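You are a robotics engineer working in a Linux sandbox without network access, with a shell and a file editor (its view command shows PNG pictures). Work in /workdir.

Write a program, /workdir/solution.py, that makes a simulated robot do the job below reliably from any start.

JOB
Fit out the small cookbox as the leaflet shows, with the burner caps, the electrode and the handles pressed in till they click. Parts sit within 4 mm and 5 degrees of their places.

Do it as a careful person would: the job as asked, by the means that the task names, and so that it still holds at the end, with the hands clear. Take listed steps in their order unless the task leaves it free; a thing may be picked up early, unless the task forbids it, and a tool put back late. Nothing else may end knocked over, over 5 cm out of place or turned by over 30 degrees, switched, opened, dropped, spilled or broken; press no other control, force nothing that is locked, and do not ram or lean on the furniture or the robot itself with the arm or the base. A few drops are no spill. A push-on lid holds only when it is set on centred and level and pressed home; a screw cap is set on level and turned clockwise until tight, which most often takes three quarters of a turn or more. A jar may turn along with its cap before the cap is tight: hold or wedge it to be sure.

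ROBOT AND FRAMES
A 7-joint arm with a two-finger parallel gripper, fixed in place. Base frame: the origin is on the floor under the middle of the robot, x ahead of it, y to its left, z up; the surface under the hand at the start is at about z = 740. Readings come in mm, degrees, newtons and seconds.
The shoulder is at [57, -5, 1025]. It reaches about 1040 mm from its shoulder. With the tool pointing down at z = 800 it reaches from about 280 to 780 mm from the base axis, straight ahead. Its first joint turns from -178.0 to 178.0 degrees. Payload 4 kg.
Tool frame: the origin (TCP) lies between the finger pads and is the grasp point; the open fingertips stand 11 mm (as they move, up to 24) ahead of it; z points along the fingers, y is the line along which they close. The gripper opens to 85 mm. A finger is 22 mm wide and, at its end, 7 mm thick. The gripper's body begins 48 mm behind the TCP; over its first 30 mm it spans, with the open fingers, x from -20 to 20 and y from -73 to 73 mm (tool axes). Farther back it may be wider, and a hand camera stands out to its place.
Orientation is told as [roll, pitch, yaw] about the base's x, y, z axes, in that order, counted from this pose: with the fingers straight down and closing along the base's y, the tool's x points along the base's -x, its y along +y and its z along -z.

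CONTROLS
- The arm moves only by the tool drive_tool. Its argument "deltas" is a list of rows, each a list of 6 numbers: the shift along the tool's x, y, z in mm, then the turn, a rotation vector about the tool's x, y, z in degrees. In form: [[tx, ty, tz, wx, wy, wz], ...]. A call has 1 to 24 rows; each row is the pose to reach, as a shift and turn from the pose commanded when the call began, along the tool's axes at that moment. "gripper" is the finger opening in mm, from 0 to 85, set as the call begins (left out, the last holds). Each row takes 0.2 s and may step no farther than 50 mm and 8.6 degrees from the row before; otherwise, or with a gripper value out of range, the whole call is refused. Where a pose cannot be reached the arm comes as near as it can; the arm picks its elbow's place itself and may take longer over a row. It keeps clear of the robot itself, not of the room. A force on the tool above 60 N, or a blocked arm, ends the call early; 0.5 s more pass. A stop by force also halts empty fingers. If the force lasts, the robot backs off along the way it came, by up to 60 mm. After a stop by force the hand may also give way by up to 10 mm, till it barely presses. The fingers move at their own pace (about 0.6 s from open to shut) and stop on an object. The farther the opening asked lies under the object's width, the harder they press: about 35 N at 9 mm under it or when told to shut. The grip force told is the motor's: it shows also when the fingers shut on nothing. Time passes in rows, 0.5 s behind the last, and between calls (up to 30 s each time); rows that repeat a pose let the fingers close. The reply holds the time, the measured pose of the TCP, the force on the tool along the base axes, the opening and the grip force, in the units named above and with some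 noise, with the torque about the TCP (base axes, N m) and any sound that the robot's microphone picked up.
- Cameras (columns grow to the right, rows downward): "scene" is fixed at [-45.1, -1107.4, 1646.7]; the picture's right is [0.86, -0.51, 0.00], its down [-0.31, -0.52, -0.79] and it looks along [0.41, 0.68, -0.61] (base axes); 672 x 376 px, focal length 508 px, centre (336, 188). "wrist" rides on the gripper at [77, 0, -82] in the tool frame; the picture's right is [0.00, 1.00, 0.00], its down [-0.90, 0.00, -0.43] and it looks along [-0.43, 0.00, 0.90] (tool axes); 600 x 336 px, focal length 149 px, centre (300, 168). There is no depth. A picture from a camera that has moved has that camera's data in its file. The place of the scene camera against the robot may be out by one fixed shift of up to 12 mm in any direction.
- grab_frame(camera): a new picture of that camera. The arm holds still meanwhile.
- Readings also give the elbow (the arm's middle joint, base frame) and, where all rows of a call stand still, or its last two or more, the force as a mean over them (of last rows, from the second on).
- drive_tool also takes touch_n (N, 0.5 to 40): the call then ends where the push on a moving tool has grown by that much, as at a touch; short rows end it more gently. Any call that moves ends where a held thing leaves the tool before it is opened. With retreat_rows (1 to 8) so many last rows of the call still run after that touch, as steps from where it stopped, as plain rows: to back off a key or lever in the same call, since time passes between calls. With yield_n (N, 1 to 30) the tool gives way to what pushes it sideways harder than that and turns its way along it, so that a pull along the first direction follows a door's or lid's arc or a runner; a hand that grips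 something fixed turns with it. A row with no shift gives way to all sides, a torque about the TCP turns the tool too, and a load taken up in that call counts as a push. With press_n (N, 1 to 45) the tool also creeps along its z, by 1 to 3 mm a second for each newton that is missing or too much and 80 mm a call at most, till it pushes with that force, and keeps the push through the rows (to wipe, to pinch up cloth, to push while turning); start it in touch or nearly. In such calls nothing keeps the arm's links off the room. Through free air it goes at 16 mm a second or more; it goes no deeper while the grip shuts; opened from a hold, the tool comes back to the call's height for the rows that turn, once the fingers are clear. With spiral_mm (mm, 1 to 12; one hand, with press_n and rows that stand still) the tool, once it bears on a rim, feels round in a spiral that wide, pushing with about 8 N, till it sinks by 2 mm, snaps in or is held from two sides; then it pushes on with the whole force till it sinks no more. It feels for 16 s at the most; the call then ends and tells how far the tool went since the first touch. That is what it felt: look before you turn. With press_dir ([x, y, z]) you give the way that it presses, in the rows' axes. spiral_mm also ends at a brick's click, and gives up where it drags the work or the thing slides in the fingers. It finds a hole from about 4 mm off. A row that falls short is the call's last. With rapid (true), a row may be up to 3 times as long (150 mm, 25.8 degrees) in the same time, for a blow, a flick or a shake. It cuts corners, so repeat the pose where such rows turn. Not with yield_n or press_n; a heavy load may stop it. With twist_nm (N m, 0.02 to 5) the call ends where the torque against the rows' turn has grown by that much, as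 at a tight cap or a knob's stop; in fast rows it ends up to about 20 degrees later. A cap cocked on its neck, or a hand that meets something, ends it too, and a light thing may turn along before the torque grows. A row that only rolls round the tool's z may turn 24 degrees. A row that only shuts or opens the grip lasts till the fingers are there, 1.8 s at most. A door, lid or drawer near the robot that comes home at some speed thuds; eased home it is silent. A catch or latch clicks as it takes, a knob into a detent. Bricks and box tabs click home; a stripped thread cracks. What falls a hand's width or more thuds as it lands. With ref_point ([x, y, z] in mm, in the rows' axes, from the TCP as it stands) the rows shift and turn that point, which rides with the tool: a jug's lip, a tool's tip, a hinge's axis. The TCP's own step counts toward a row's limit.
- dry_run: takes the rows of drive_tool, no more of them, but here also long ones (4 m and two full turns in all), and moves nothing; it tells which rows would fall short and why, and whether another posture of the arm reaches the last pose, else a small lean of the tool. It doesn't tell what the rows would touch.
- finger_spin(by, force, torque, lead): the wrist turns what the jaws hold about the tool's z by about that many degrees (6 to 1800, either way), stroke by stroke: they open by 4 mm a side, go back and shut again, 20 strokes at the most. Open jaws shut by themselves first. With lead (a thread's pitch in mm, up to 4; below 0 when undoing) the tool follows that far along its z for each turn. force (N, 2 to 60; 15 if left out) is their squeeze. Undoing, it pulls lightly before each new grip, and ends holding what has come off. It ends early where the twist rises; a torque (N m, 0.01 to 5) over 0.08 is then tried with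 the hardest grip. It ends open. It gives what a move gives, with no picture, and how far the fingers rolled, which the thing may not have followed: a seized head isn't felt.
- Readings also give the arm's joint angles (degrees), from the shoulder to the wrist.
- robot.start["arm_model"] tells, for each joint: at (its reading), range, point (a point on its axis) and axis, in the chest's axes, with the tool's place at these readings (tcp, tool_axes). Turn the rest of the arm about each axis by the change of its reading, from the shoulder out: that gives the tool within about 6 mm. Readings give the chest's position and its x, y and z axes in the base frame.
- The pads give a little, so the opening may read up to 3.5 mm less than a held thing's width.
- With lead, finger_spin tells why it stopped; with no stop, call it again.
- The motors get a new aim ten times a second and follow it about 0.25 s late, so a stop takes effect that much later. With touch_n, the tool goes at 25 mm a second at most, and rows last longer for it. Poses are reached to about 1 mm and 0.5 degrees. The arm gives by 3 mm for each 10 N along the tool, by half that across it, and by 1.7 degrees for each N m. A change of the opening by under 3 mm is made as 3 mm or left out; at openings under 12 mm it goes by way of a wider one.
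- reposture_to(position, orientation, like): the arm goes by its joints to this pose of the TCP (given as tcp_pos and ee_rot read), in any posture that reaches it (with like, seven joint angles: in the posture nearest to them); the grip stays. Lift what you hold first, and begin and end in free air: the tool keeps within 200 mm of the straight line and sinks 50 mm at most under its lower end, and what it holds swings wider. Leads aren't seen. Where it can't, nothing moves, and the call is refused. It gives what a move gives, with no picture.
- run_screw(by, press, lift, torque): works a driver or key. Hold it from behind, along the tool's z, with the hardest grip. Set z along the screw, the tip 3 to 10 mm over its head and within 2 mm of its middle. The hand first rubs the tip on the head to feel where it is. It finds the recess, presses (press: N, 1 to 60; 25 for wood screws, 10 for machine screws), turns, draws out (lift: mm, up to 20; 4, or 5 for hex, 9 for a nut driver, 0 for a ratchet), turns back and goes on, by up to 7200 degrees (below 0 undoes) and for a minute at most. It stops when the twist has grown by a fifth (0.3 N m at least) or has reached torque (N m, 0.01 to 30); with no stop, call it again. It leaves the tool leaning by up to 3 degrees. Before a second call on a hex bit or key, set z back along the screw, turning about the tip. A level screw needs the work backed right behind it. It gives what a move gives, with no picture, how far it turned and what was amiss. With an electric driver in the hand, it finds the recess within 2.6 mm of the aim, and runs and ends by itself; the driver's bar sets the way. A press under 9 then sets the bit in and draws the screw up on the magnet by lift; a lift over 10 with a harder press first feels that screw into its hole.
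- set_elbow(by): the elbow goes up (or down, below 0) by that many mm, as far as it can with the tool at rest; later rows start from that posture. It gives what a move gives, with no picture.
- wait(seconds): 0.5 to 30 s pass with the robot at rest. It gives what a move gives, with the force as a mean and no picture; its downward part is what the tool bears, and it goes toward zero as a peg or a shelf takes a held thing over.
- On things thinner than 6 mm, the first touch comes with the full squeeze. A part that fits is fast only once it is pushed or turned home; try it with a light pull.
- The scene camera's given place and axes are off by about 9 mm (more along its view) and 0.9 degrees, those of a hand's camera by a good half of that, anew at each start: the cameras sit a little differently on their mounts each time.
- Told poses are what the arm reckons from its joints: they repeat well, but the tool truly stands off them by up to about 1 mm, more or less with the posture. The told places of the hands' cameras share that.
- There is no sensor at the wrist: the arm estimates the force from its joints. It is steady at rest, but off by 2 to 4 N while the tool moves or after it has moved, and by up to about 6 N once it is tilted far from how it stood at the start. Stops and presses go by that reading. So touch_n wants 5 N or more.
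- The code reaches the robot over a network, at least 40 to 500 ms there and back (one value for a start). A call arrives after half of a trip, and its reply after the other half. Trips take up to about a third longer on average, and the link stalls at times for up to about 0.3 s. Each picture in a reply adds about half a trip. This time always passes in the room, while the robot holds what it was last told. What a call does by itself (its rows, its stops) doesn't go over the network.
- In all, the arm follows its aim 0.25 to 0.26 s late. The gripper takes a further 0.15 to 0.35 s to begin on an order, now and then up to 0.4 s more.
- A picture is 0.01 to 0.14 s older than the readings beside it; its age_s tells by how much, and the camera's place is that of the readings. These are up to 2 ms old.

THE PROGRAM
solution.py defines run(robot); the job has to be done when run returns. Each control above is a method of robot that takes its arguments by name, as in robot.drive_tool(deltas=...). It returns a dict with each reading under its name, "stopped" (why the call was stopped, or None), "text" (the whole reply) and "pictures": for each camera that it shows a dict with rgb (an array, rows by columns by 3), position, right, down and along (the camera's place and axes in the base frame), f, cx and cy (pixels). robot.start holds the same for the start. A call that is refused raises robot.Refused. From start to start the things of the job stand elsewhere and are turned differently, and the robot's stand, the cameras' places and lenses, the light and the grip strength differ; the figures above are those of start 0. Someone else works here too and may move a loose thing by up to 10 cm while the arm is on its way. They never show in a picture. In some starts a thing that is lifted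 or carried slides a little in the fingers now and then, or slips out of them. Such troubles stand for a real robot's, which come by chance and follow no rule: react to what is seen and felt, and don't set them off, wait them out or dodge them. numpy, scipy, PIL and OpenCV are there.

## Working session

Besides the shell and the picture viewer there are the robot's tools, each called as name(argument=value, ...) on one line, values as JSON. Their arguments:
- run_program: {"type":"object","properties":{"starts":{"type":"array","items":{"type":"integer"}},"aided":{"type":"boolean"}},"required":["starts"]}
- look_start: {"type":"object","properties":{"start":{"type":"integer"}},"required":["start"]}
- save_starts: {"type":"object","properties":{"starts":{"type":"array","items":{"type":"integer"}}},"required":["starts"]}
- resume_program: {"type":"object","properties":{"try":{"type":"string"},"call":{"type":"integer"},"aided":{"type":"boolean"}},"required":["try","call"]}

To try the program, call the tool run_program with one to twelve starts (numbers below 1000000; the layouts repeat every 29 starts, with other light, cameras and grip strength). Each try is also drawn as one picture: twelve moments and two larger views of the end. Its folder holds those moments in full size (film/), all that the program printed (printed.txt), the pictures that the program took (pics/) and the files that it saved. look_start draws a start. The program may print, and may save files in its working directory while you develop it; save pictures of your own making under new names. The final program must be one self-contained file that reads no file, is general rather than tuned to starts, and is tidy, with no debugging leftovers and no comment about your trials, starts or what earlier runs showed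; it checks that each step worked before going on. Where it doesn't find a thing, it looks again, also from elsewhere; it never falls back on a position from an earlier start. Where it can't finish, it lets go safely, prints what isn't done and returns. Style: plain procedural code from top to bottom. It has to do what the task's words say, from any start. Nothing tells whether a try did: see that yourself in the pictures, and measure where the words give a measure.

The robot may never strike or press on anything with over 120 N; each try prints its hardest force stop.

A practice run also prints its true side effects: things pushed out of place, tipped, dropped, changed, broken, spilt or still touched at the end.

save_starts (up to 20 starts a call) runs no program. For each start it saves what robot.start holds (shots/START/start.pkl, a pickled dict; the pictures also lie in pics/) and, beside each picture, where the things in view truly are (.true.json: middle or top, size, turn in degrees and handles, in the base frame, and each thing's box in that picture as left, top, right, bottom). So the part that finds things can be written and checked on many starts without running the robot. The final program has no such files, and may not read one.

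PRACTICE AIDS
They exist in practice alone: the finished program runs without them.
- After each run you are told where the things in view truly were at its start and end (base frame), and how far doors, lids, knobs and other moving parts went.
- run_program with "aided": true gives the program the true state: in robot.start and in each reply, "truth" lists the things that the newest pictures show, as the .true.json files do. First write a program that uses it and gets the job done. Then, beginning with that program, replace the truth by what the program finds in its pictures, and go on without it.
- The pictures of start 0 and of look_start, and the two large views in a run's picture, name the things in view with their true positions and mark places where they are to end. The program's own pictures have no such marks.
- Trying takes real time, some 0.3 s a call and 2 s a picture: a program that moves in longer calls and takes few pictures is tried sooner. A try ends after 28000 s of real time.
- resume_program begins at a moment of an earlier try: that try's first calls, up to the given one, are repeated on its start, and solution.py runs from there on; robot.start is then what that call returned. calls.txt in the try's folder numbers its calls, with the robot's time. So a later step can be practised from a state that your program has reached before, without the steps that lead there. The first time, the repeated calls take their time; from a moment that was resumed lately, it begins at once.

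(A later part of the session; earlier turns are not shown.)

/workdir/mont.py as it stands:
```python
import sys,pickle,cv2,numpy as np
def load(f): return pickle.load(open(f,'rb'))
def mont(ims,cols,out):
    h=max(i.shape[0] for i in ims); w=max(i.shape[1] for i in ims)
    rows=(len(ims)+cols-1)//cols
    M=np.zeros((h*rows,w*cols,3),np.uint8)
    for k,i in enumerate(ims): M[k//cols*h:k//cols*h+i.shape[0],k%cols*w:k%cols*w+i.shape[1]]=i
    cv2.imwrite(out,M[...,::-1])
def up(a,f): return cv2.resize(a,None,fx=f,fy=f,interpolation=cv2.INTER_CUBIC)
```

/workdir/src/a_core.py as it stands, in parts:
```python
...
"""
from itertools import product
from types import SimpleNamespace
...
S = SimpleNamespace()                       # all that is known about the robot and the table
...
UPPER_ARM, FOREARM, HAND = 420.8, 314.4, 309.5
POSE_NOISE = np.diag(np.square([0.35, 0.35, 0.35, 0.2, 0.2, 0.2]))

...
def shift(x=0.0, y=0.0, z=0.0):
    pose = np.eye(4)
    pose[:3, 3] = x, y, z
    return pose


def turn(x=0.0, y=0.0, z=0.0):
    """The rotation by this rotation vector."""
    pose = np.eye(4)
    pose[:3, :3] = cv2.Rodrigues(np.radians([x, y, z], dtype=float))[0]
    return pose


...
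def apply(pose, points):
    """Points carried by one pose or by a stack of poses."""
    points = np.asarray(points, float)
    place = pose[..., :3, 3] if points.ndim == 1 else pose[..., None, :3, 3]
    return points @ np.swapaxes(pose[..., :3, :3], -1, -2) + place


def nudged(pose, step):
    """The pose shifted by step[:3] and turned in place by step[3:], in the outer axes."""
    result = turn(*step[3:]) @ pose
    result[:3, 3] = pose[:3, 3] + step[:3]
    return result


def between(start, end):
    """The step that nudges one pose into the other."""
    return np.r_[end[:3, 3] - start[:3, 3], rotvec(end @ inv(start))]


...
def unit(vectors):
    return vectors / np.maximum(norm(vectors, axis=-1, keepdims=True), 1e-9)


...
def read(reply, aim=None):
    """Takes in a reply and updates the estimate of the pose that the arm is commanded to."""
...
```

View /workdir/v/a.png

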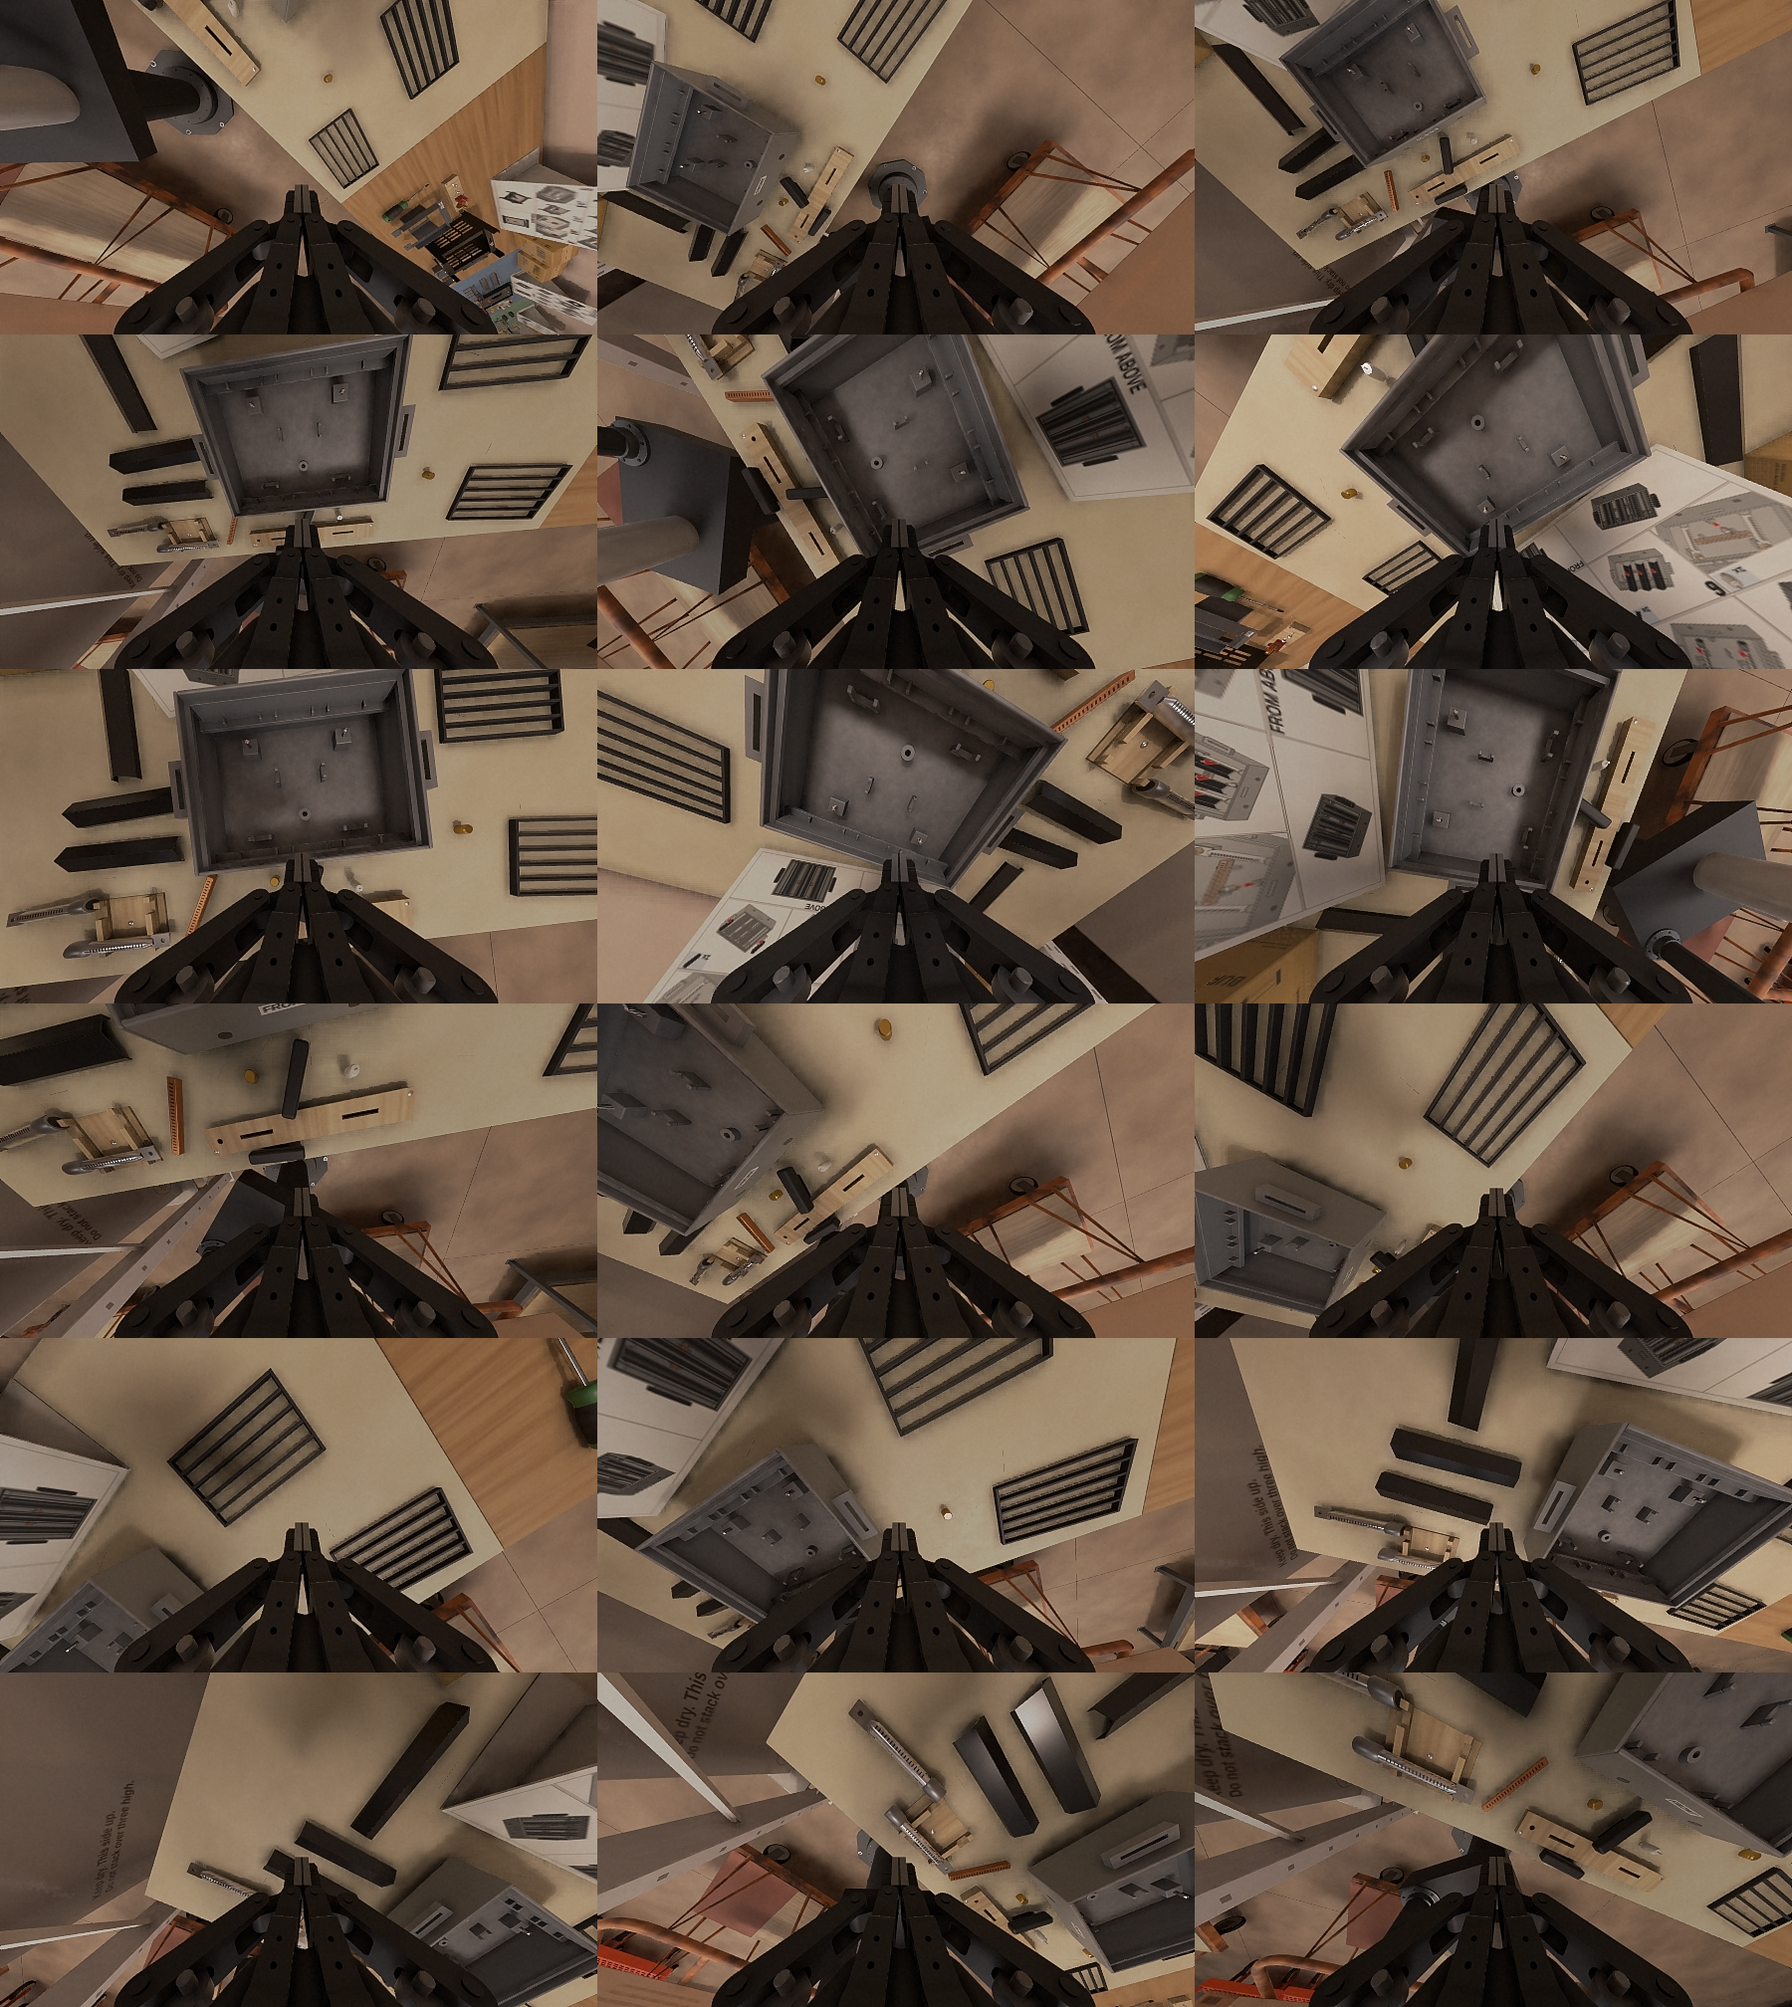

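```bash
cd /workdir && python -c "
from mont import *
D=load('runs/010_start15/views.pkl'); E=load('runs/010_start1/views.pkl'); F=load('runs/010_start10/views.pkl')
L=[load('runs/007_start2/b%d.pkl'%k)['rgb'] for k in (38,40,41,23,26,53)]
mont([up(D[10]['rgb'][20:170,150:450],3),up(E[10]['rgb'][20:170,150:450],3),up(F[10]['rgb'][20:170,150:450],3),up(E[18]['rgb'][20:170,100:400],3)]+[up(l[20:170,150:450],3) for l in L],2,'v/a.png')"
```

```text
(no output)
```

View /workdir/v/a.png

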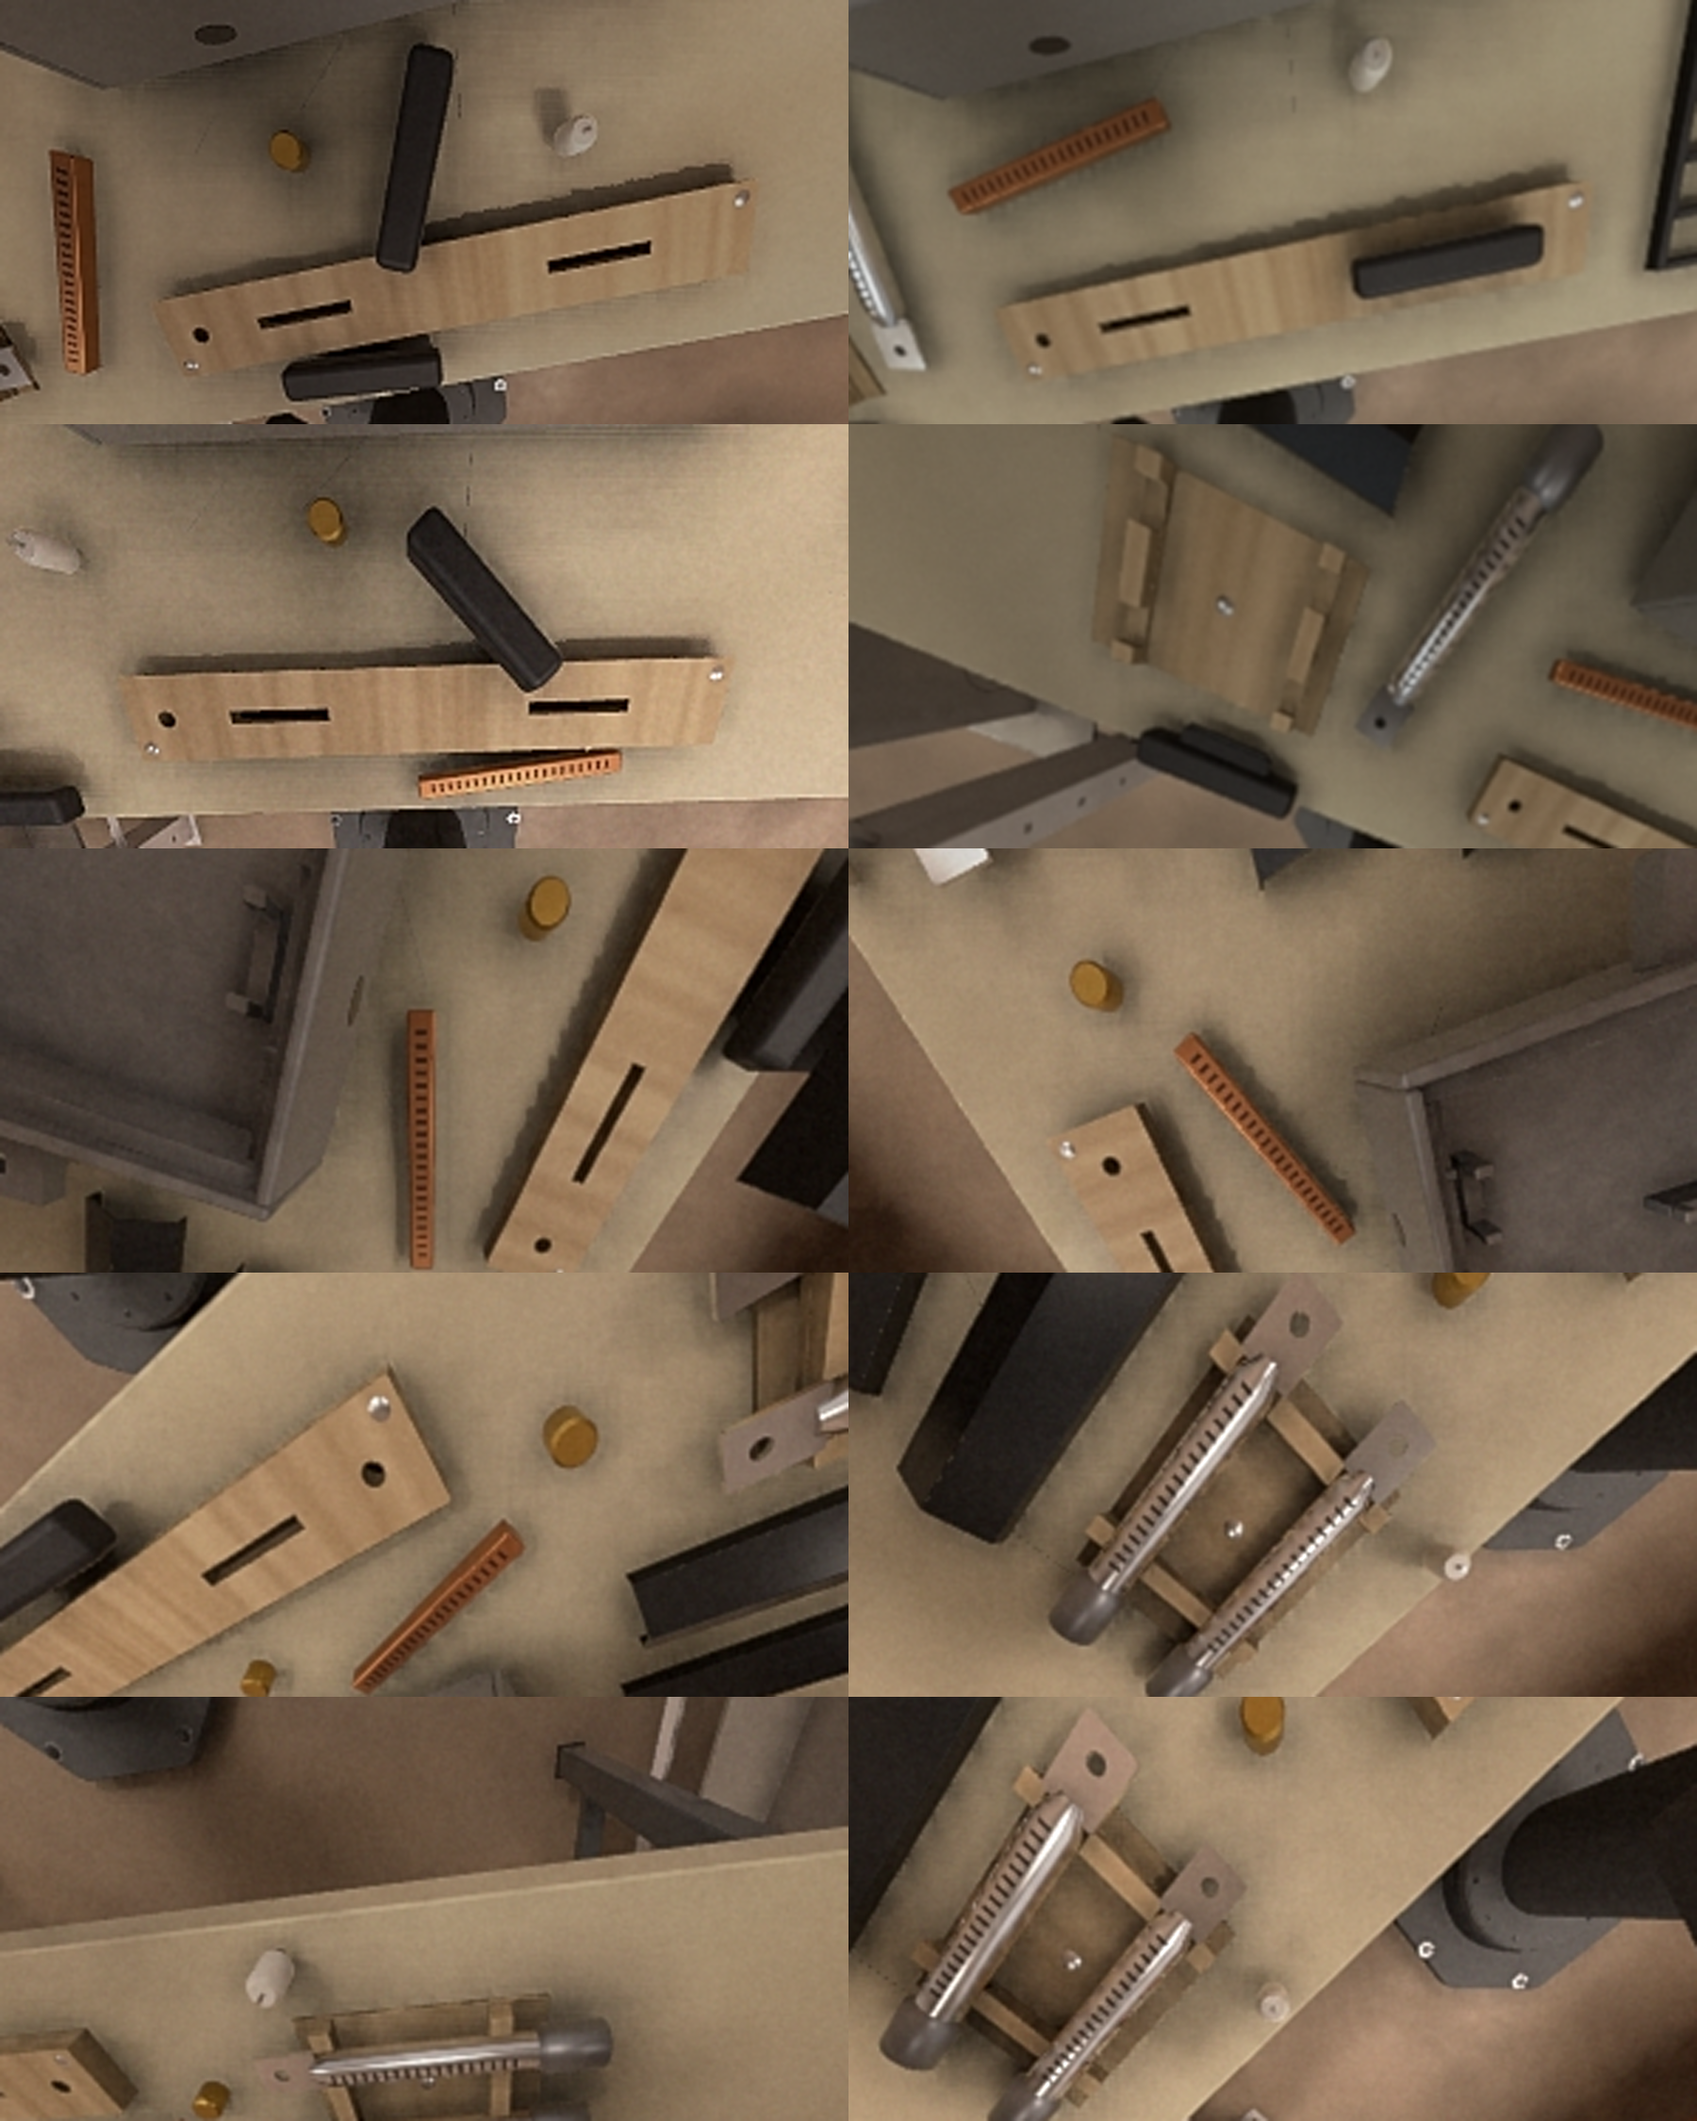

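```bash
cd /workdir && cat > src/b_shapes.py <<'EOF'
# ---------------------------------------------------------------- shapes, as unions of convex solids

def block(x0, x1, y0, y1, z0, z1):
    return np.array(list(product((x0, x1), (y0, y1), (z0, z1))), float)


def ring(x, y, radius, z, sides=20):
    angles = np.arange(sides) * 2 * np.pi / sides
    return np.c_[x + radius * np.cos(angles), y + radius * np.sin(angles), np.full(sides, z)]


def oblong(x0, x1, y0, y1, z):
    return np.array([[x0, y0, z], [x1, y0, z], [x1, y1, z], [x0, y1, z]], float)


def post(x, y, radius, z0, z1):
    return np.r_[ring(x, y, radius, z0), ring(x, y, radius, z1)]


def rod(y, z, radius, x0, x1):
    return post(y, z, radius, x0, x1)[:, [2, 0, 1]]


def rounded(corners, radius):
    ball = np.concatenate([ring(0, 0, np.cos(a), np.sin(a), 12) for a in np.radians(range(-90, 91, 30))])
    core = corners - radius * np.sign(corners - corners.mean(0))
    return np.unique((core[:, None] + radius * ball).reshape(-1, 3).round(6), axis=0)


def make_shape(solids, marks=(), spacing=2.5):
    """Face planes, edge samples and skin samples of solids; marks are outlines on upward faces."""
    planes, edges, skin = [], [], []
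    for corners in solids:
        hull = ConvexHull(corners)
        normals = hull.equations[:, :3]
        planes.append(np.unique(hull.equations.round(5), axis=0))
        for i, triangle in enumerate(corners[hull.simplices]):
            n = int(np.ptp(triangle, axis=0).max() / spacing) + 1
            a, b = np.triu_indices(n + 1)
            skin.append(np.c_[a, b - a, n - b] @ triangle / n)
            edges += [(*np.delete(triangle, k, 0), normals[i], normals[j])
                      for k, j in enumerate(hull.neighbors[i]) if j > i and normals[i] @ normals[j] < 0.9999]
    for mark in marks:
        edges += [(a, b, (0, 0, 1), (0, 0, 0.5)) for a, b in zip(mark, np.roll(mark, 1, 0))]
    samples = []
    for a, b, left, right in edges:
        n = max(1, int(norm(b - a) / spacing))
        samples += [(a + (b - a) * (k + 0.5) / n, (b - a) / n, left, right) for k in range(n)]
    points, along, left, right = np.array(samples).swapaxes(0, 1)
    corners = np.concatenate(solids)
    skin = np.concatenate([corners, points, *skin])
    skin = skin[np.unique((skin / spacing / 1.5).round(), axis=0, return_index=True)[1]]
    return SimpleNamespace(solids=solids, planes=planes, corners=corners, skin=skin, points=points, along=along,
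                           left=left, right=right, sharp=(left * right).sum(1) < 0.8,
                           radius=norm(corners, axis=1).max())


def box_shape():
    """The cookbox: origin on the table under its middle, x to its back, y to its left."""
    solids = [block(-108.5, 108.5, -139.5, 139.5, 10.7, 14.6), post(-42.1, 0, 9.7, 14, 26.2)]
    marks = [ring(-42.1, 0, 3.8, 26.2)]
    for s in (1, -1):
        solids += [block(s * 104.4, s * 108.5, -139.5, 139.5, 10.7, 89.7),      # walls
                   block(-108.5, 108.5, s * 135.8, s * 139.5, 10.7, 89.7),
                   rod(s * 106.3, 89.7, 2.5, -139.5, 139.5)[:, [1, 0, 2]],      # rim
                   rod(s * 137.5, 89.7, 2.5, -108.5, 108.5),
                   block(-36, 36, s * 139.5, s * 166.2, 67.5, 77.6),            # handle bracket
                   block(s * 87.8, s * 104.4, -135.8, 135.8, 48.5, 52.5),       # tent ledge
                   block(-104.4, 104.4, s * 128.4, s * 135.8, 75.6, 80.7),      # grate ledges
                   block(s * 99.5, s * 104.4, -135.8, 135.8, 75.6, 80.7),
                   block(57.3, 80.2, s * 60.5, s * 83.7, 14, 35.1),             # post and peg
                   post(68.5, s * 72, 2.2, 35, 48.5),
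                   block(-75.9, -68.3, s * 59, s * 85, 14, 25.2),               # beds of cradle and fork
                   block(12.5, 27.3, s * 33.2, s * 38.8, 14, 29.7)]
        marks.append(oblong(-25.2, 25.2, s * 152, s * 158.4, 77.6))
        for t in (1, -1):
            solids += [block(-75.9, -68.3, s * 72 + t * 13.1, s * 72 + t * 17.7, 14, 41.6),
                       block(19.9 + t * 7.4, 19.9 + t * 11.7, s * 33.2, s * 38.8, 14, 39)]
            solids += [block(s * 89.4, s * 104.4, t * y - 1.5, t * y + 1.5, 52, 60.7) for y in (25.2, 46.8, 97.3)]
    return make_shape(solids, marks, 4)


@cache
def hand_shape(gap):
    """The gripper with its linkage, camera and wrist, in the tool frame."""
    half, tip = gap / 2, fingertip(gap)
    crank = np.arcsin(37 / 57.5) - np.arcsin((half - 5.7) / 57.5)
    inner, outer = (half + 7.5, tip - 44.5), (half + 25.5, tip - 51)
    knuckle = (30.6 + 31.5 * np.cos(crank) + 3.8 * np.sin(crank), -83.5 + 31.5 * np.sin(crank) - 3.8 * np.cos(crank))
    links = (([inner, (half + 6, tip - 22)], 5.5, 8), ([inner, outer], 5.5, 13.5),
             ([inner, (13.2, -77.5)], 6, 19.5), ([outer, knuckle, (30.6, -83.5)], 6.5, 13.5))
    finger = [block(-11, 11, half, half + 7.5, tip - 38, tip)]
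    finger += [np.concatenate([rod(y, z, radius, -width, width) for y, z in joints]) for joints, radius, width in links]
    body = [np.r_[block(-20, 20, -20, 20, -52, -52), post(0, 0, 40, -64, -150)],
            post(0, 0, 48, -150, -350), block(40, 98, -22, 22, -73, -135)]
    return make_shape(finger + [solid * [1, -1, 1] for solid in finger] + body, spacing=4)


def fingertip(gap):
    """How far the fingertips stand ahead of the TCP."""
    return np.sqrt(57.5 ** 2 - (gap / 2 - 5.7) ** 2) - 33


def crossing(planes, origins, ways):
    """Where lines enter and leave a convex solid; they miss it where entry lies beyond exit."""
    rate = ways @ planes[:, :3].T
    at = -(origins @ planes[:, :3].T + planes[:, 3] + 0.05) / np.where(abs(rate) < 1e-9, 1e-9, rate)
    return np.where(rate < -1e-9, at, -1e9).max(-1), np.where(rate < -1e-9, 1e9, at).min(-1)


SHAPES = {
    "box": box_shape(),
    "burner": make_shape(
        [rod(0, 0, 12, -82.5, -52.5), np.r_[rod(0, 0, 9, -52.5, 46), rod(0, 0, 4, 56, 56)],
         block(51.5, 82, -11, 11, -1.5, 1.8)], [ring(70.8, 0, 3.7, 1.8)]),
    "cap": make_shape([post(0, 0, 8, -8.75, 8.75)]),
    "tube": make_shape([block(-58.5, 58.5, -6, 6, -7, 7)]),
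    "electrode": make_shape(
        [np.r_[post(0, 0, 7, -10.8, 9.2), ring(0, 0, 5, 12.7)], post(0, 0, 3.8, -20, -10), post(0, 0, 1, 12, 20)]),
    "tent": make_shape(
        [np.array([(x, s * y, z) for x in (-98, 98) for y, z in ((0, 12.5), (0, 9.5), (22.7, -11), (21.2, -12.4))])
         for s in (1, -1)]),
    "grate": make_shape(
        [block(s * 98, s * 102.5, -66.5, 66.5, -5, 5) for s in (1, -1)]
        + [block(-99, 99, y - 2.5, y + 2.5, -5, 5) for y in 25.6 * np.arange(-2.5, 3)], spacing=4),
    "handle": make_shape([rounded(block(-45, 45, -10, 10, -6, 17), 4.7), block(-25, 25, -2.75, 2.75, -17, -5)]),
    "handle rack": make_shape(
        [block(-160, 160, -25, 25, 0, 17)], [oblong(s * 54, s * 105, -3.2, 3.2, 17) for s in (1, -1)], 4),
    "burner rack": make_shape([block(-50, 50, -50, 50, 0, 5)]),
}


EOF
cat > src/c_vision.py <<'EOF'
# ---------------------------------------------------------------- pictures

def make_thing(kind, pose):
    return SimpleNamespace(kind=kind, shape=SHAPES[kind], pose=pose, seat=None)


def make_view(picture):
    told = shift(*picture["position"])
    told[:3, :3] = Rotation.from_matrix(np.c_[picture["right"], picture["down"], picture["along"]]).as_matrix()
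    return SimpleNamespace(told=told, tool=S.tool, gap=S.gap, focal=picture["f"], clear=None,
                           middle=np.array([picture["cx"], picture["cy"]]) - 0.5,
                           rgb=cv2.GaussianBlur(picture["rgb"].astype(np.float32), (0, 0), 0.6))


def photo():
    view = make_view(S.robot.grab_frame(camera="wrist")["pictures"]["wrist"])
    mask_hand(view)
    return view


def project(view, points):
    """Pixel places of points; those behind the camera land far outside the picture."""
    seen = apply(inv(view.told @ S.mount), points)
    depth = seen[..., 2:]
    return np.where(depth > 5, view.focal * seen[..., :2] / np.maximum(depth, 5) + view.middle, -999)


def sample(image, pixels, method=cv2.INTER_LINEAR):
    """Values of an image at a row or a grid of pixel places."""
    values = cv2.remap(image, pixels.astype(np.float32).reshape(len(pixels), -1, 2), None, method)
    return values.reshape(pixels.shape[:-1] + image.shape[2:])


def mask_hand(view, margin=2):
    """Notes which pixels of a view the gripper leaves clear."""
    view.clear = np.zeros(view.rgb.shape[:2], np.uint8)
    view.clear[3:-3, 3:-3] = 1
    for solid in hand_shape(round(view.gap)).solids[:-2]:
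        pixels = project(view, apply(view.tool, np.maximum(solid, [-99, -99, -85])))
        outline = cv2.convexHull(pixels.round().astype(np.int32))
        cv2.fillConvexPoly(view.clear, outline, 0)
        cv2.polylines(view.clear, [outline], True, 0, 2 * margin)


def in_sight(view, points, others):
    """Which points lie in the picture and are hidden neither by the gripper nor by other things."""
    seen = sample(view.clear, project(view, points), cv2.INTER_NEAREST) > 0
    for other in others:
        local = apply(inv(other.pose), points[seen])
        ways = unit((inv(other.pose) @ view.told @ S.mount)[:3, 3] - local)
        near = np.flatnonzero(norm(np.cross(local, ways), axis=1) < other.shape.radius)
        free = np.ones(len(local), bool)
        for planes in other.shape.planes:
            enter, leave = crossing(planes, local[near], ways[near])
            hit = np.maximum(enter, 0.3) < leave
            free[near[hit]], near = False, near[~hit]
        seen[seen] = free
    return seen


# ---------------------------------------------------------------- fitting shapes to edges

def shown_edges(thing, view, others, outline):
    """Indices of the edge samples that a view shows; with outline, only those against the background."""
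    shape = thing.shape
    ways = unit((inv(thing.pose) @ view.told @ S.mount)[:3, 3] - shape.points)
    left, right = (ways * shape.left).sum(1) > 0, (ways * shape.right).sum(1) > 0
    index = np.flatnonzero((left != right) | (left & right & shape.sharp & (not outline)))
    for planes in shape.planes if outline else ():
        enter, leave = crossing(planes, shape.points[index], ways[index])
        index = index[enter > leave]
    return index[in_sight(view, apply(thing.pose, shape.points[index]), [thing, *others])]


def match_edges(thing, view, index, reach):
    """Looks across each edge sample for the picture's edge, up to reach pixels away.

    Gives the points, the pixels by which they move per mm, the offsets found and their weights.
    """
    points = apply(thing.pose, thing.shape.points[index])
    pixels = project(view, points)
    rates = project(view, points[:, None] + 0.01 * np.eye(3)) * 100 - 100 * pixels[:, None]
    along = np.einsum("ni,nij->nj", thing.shape.along[index] @ thing.pose[:3, :3].T, rates)
    length, along = norm(along, axis=1), unit(along)
    across = along[:, ::-1] * [1, -1]
    steps = np.arange(-reach - 1, reach + 1.01, 0.5)
    lines = pixels[:, None] + steps[:, None] * across[:, None]
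    strips = [sample(view.rgb, lines + side * along[:, None], cv2.INTER_CUBIC) / S.table_colour @ CONTRAST
              for side in (-0.7, 0.7)]
    profile = (strips[0] + strips[1]) / 2
    slope = norm(profile[:, 2:] - profile[:, :-2], axis=2)
    before, here, after = slope[:, :-2], slope[:, 1:-1], slope[:, 2:]
    askew = norm(strips[0] - strips[1], axis=2)[:, 2:-2]
    strength = (here > before) * (here >= after) * (here - 0.5 * askew) / (np.maximum(profile[:, 2:-2, 0], 0) + 0.15)
    best = np.arange(len(index)), (strength * np.exp(-1.1 * (steps[2:-2] / reach) ** 2)).argmax(1)
    fine = 0.25 * (before - after)[best] / np.minimum((before - 2 * here + after)[best], -1e-6)
    return SimpleNamespace(points=points, rates=np.einsum("nij,nj->ni", rates, across), length=np.minimum(length, 4) / 2,
                           offsets=steps[2:-2][best[1]] + np.clip(fine, -0.25, 0.25),
                           weights=np.clip((strength[best] - 0.025) / 0.12, 0, 1))


def fit(thing, views, spread, reaches=(3, 2, 1.5), others=(), axes=np.eye(4), mount_spread=(1e-4,) * 6):
    """Moves a thing, and the camera mount if that is given play, till their edges match the views.

    spread tells how far it may be off, as shifts along and turns about the given axes.
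    Returns the share of its edges that the views bear out.
    """
    prior = np.diag(1 / np.square([*spread, *mount_spread]))
    moved, support = np.zeros(12), 0.0
    for reach in reaches:
        rows, matches = [], []
        for view in views:
            index = shown_edges(thing, view, others, reach > 3)
            if len(index):
                match, lens = match_edges(thing, view, index, reach), view.told @ S.mount
                swings = [np.radians(np.cross(match.points - pose[:3, 3], match.rates)) for pose in (thing.pose, lens)]
                rows.append(np.c_[match.rates @ axes[:3, :3], swings[0] @ axes[:3, :3],
                                  -match.rates @ lens[:3, :3], -swings[1] @ lens[:3, :3]])
                matches.append((match.offsets, match.weights, match.length))
        if not rows:
            return 0.0
        rows, (offsets, weights, length) = np.concatenate(rows), np.concatenate(matches, axis=1)
        step = np.zeros(12)
        for scale in reach * np.array([1, 0.6, 0.4, 0.3, 0.25, 0.25, 0.25]):
            weighted = rows.T * weights * length / (1 + ((offsets - rows @ step) / scale) ** 2)
            step = np.linalg.solve(weighted @ rows + prior, weighted @ offsets - prior @ moved)
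        moved += step
        thing.pose = nudged(thing.pose, (step[:6].reshape(2, 3) @ axes[:3, :3].T).ravel())
        S.mount = S.mount @ nudged(np.eye(4), step[6:])
        support = np.average(weights * np.exp(-((offsets - rows @ step) / 0.9) ** 2), weights=length)
    return support


EOF
python - <<'EOF'
s=open('/workdir/src/a_core.py').read()
s=s.replace("from itertools import product","from functools import cache\nfrom itertools import product")
s=s.replace("POSE_NOISE = np","CONTRAST = np.array([[0.33, 1.5, 0], [0.34, -1.5, -1.5], [0.33, 0, 1.5]])      # rgb to light, red, blue\nPOSE_NOISE = np")
open('/workdir/src/a_core.py','w').write(s)
EOF
cat > off.py <<'EOF'
import glob,pickle,time,sys
from mont import load,mont,up
for f_ in sorted(glob.glob('/workdir/src/*.py')): exec(compile(open(f_).read(),f_,'exec'))
np.set_printoptions(suppress=True,precision=2,linewidth=200)
S.shoulder=np.array([60,0,1025.]); S.mount=np.eye(4); S.table=740.
def views_of(D):
    V=[]
    for p in D:
        S.tool=p['tool']; S.gap=p['gap']; v=make_view(p); v.raw=p['rgb']; v.tag=p.get('tag'); mask_hand(v,10); V.append(v)
    return V
def over(v,things,f=2,gain=1.3,crop=None,hand=True):
    a=np.clip(up(v.raw,f)*gain,0,255).astype(np.uint8)
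    for t in things:
        i=shown_edges(t,v,[o for o in things if o is not t],False)
        if len(i):
            for x,y in ((project(v,apply(t.pose,t.shape.points[i]))+.5)*f).astype(int): a[y,x]=(0,255,0)
    if hand: a[cv2.morphologyEx(cv2.resize(v.clear,None,fx=f,fy=f),cv2.MORPH_GRADIENT,np.ones((2,2)))>0]=(255,0,255)
    if crop is not None:
        c=((project(v,crop[0])+.5)*f).astype(int); w,h=crop[1:]; x=int(np.clip(c[0]-w//2,0,a.shape[1]-w)); y=int(np.clip(c[1]-h//2,0,a.shape[0]-h)); a=a[y:y+h,x:x+w]
    return a
EOF
cat > t1.py <<'EOF'
from off import *
ims=[]
for s in (1,10,15):
    D=load(f'runs/010_start{s}/views.pkl'); S.mount=np.eye(4); V=views_of(D)
    b=[t for p in D for t in p['truth'] if t['name']=='small cookbox'][0]; B=shift(*b['centre'][:2],740)@turn(z=b['yaw']+90)
    pts=apply(B,[(x,y,0) for x in range(-200,100,10) for y in range(-450,450,10) if abs(y)>200])
    for v in V:
        ok=in_sight(v,pts,[]); print(np.median(sample(v.rgb,project(v,pts))[ok],0).round(),end=' ')
    S.table_colour=np.median(np.concatenate([sample(v.rgb,project(v,pts))[in_sight(v,pts,[])] for v in V]),0)
    box=make_thing('box',B@shift(8,-7,0)@turn(z=3)); t=time.time()
    for rs in((14,10,7,5),(3,2,1.5,1.5)):
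        sup=fit(box,V[4:10],(20,20,3,.001,.001,5),rs,mount_spread=(6,6,6,.7,.7,.7))
        for v in V: mask_hand(v)
        print('\n',sup,between(B,box.pose),between(np.eye(4),S.mount),time.time()-t)
    ims+=[over(V[0],[box]),over(V[7],[box])]
mont([i[:,150:1050] for i in ims],2,'v/a.png')
EOF
python t1.py
```

```text
[111. 100.  81.] [134. 121.  99.] [117. 105.  84.] [108.  97.  78.] [114. 103.  84.] [132. 119.  97.] [93. 86. 73.] [104.  94.  75.] [105.  95.  77.] [56. 52. 47.] [115. 103.  82.] [86. 76. 62.] [95. 87. 73.] [131. 119.  97.] [96. 89. 75.] [67. 63. 54.] [42. 40. 37.] [79. 71. 57.] [97. 85. 69.] 
 0.6368981352335374 [ 0.26 -0.24 -0.44  0.   -0.   -0.72] [  1.9    1.47 -14.13  -0.45  -0.33   0.6 ] 0.36176252365112305

 0.22564191800117112 [ 0.24 -0.13 -1.98 -0.   -0.   -0.41] [  2.58   0.43 -12.84  -0.64  -0.38   0.29] 1.0566134452819824
[135. 117.  97.] [139. 121. 100.] [122. 105.  86.] [125. 108.  88.] [136. 118.  96.] [122. 109.  92.] [123. 107.  90.] [119. 102.  83.] [121. 105.  88.] [128. 117. 112.] [132. 112.  91.] [96. 82. 71.] [86. 75. 63.] [83. 73. 67.] [95. 82. 73.] [78. 66. 55.] [56. 50. 47.] [68. 60. 53.] [132. 113.  91.] 
 0.6146803076743311 [-0.79  0.15  4.72 -0.   -0.    0.63] [ -0.11   7.05 -14.12   0.36   0.28  -0.5 ] 0.35401177406311035

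 0.2862428932305777 [-0.84 -0.01  1.06 -0.   -0.    0.13] [  0.49   6.77 -10.49   0.63  -0.04  -0.02] 1.0187699794769287
[155. 133. 107.] [157. 134. 106.] [131. 109.  87.] [127. 106.  84.] [131. 109.  86.] [132. 106.  83.] [181. 157. 124.] [132. 111.  88.] [126. 104.  82.] [157. 140. 122.] [123. 101.  78.] [126. 103.  80.] [115.  95.  75.] [138. 116.  94.] [127. 108.  87.] [78. 67. 60.] [46. 40. 37.] [84. 71. 61.] [115.  95.  75.] 
 0.5486579480466612 [ 0.76 -0.97  3.94  0.    0.   -0.5 ] [ -5.45   3.03 -14.55  -0.26   0.54   0.32] 0.3547990322113037

 0.2877403200378264 [ 0.6  -0.97  2.66  0.    0.   -0.51] [ -6.93   0.24 -13.52  -0.72   0.87   0.65] 1.0180604457855225
```

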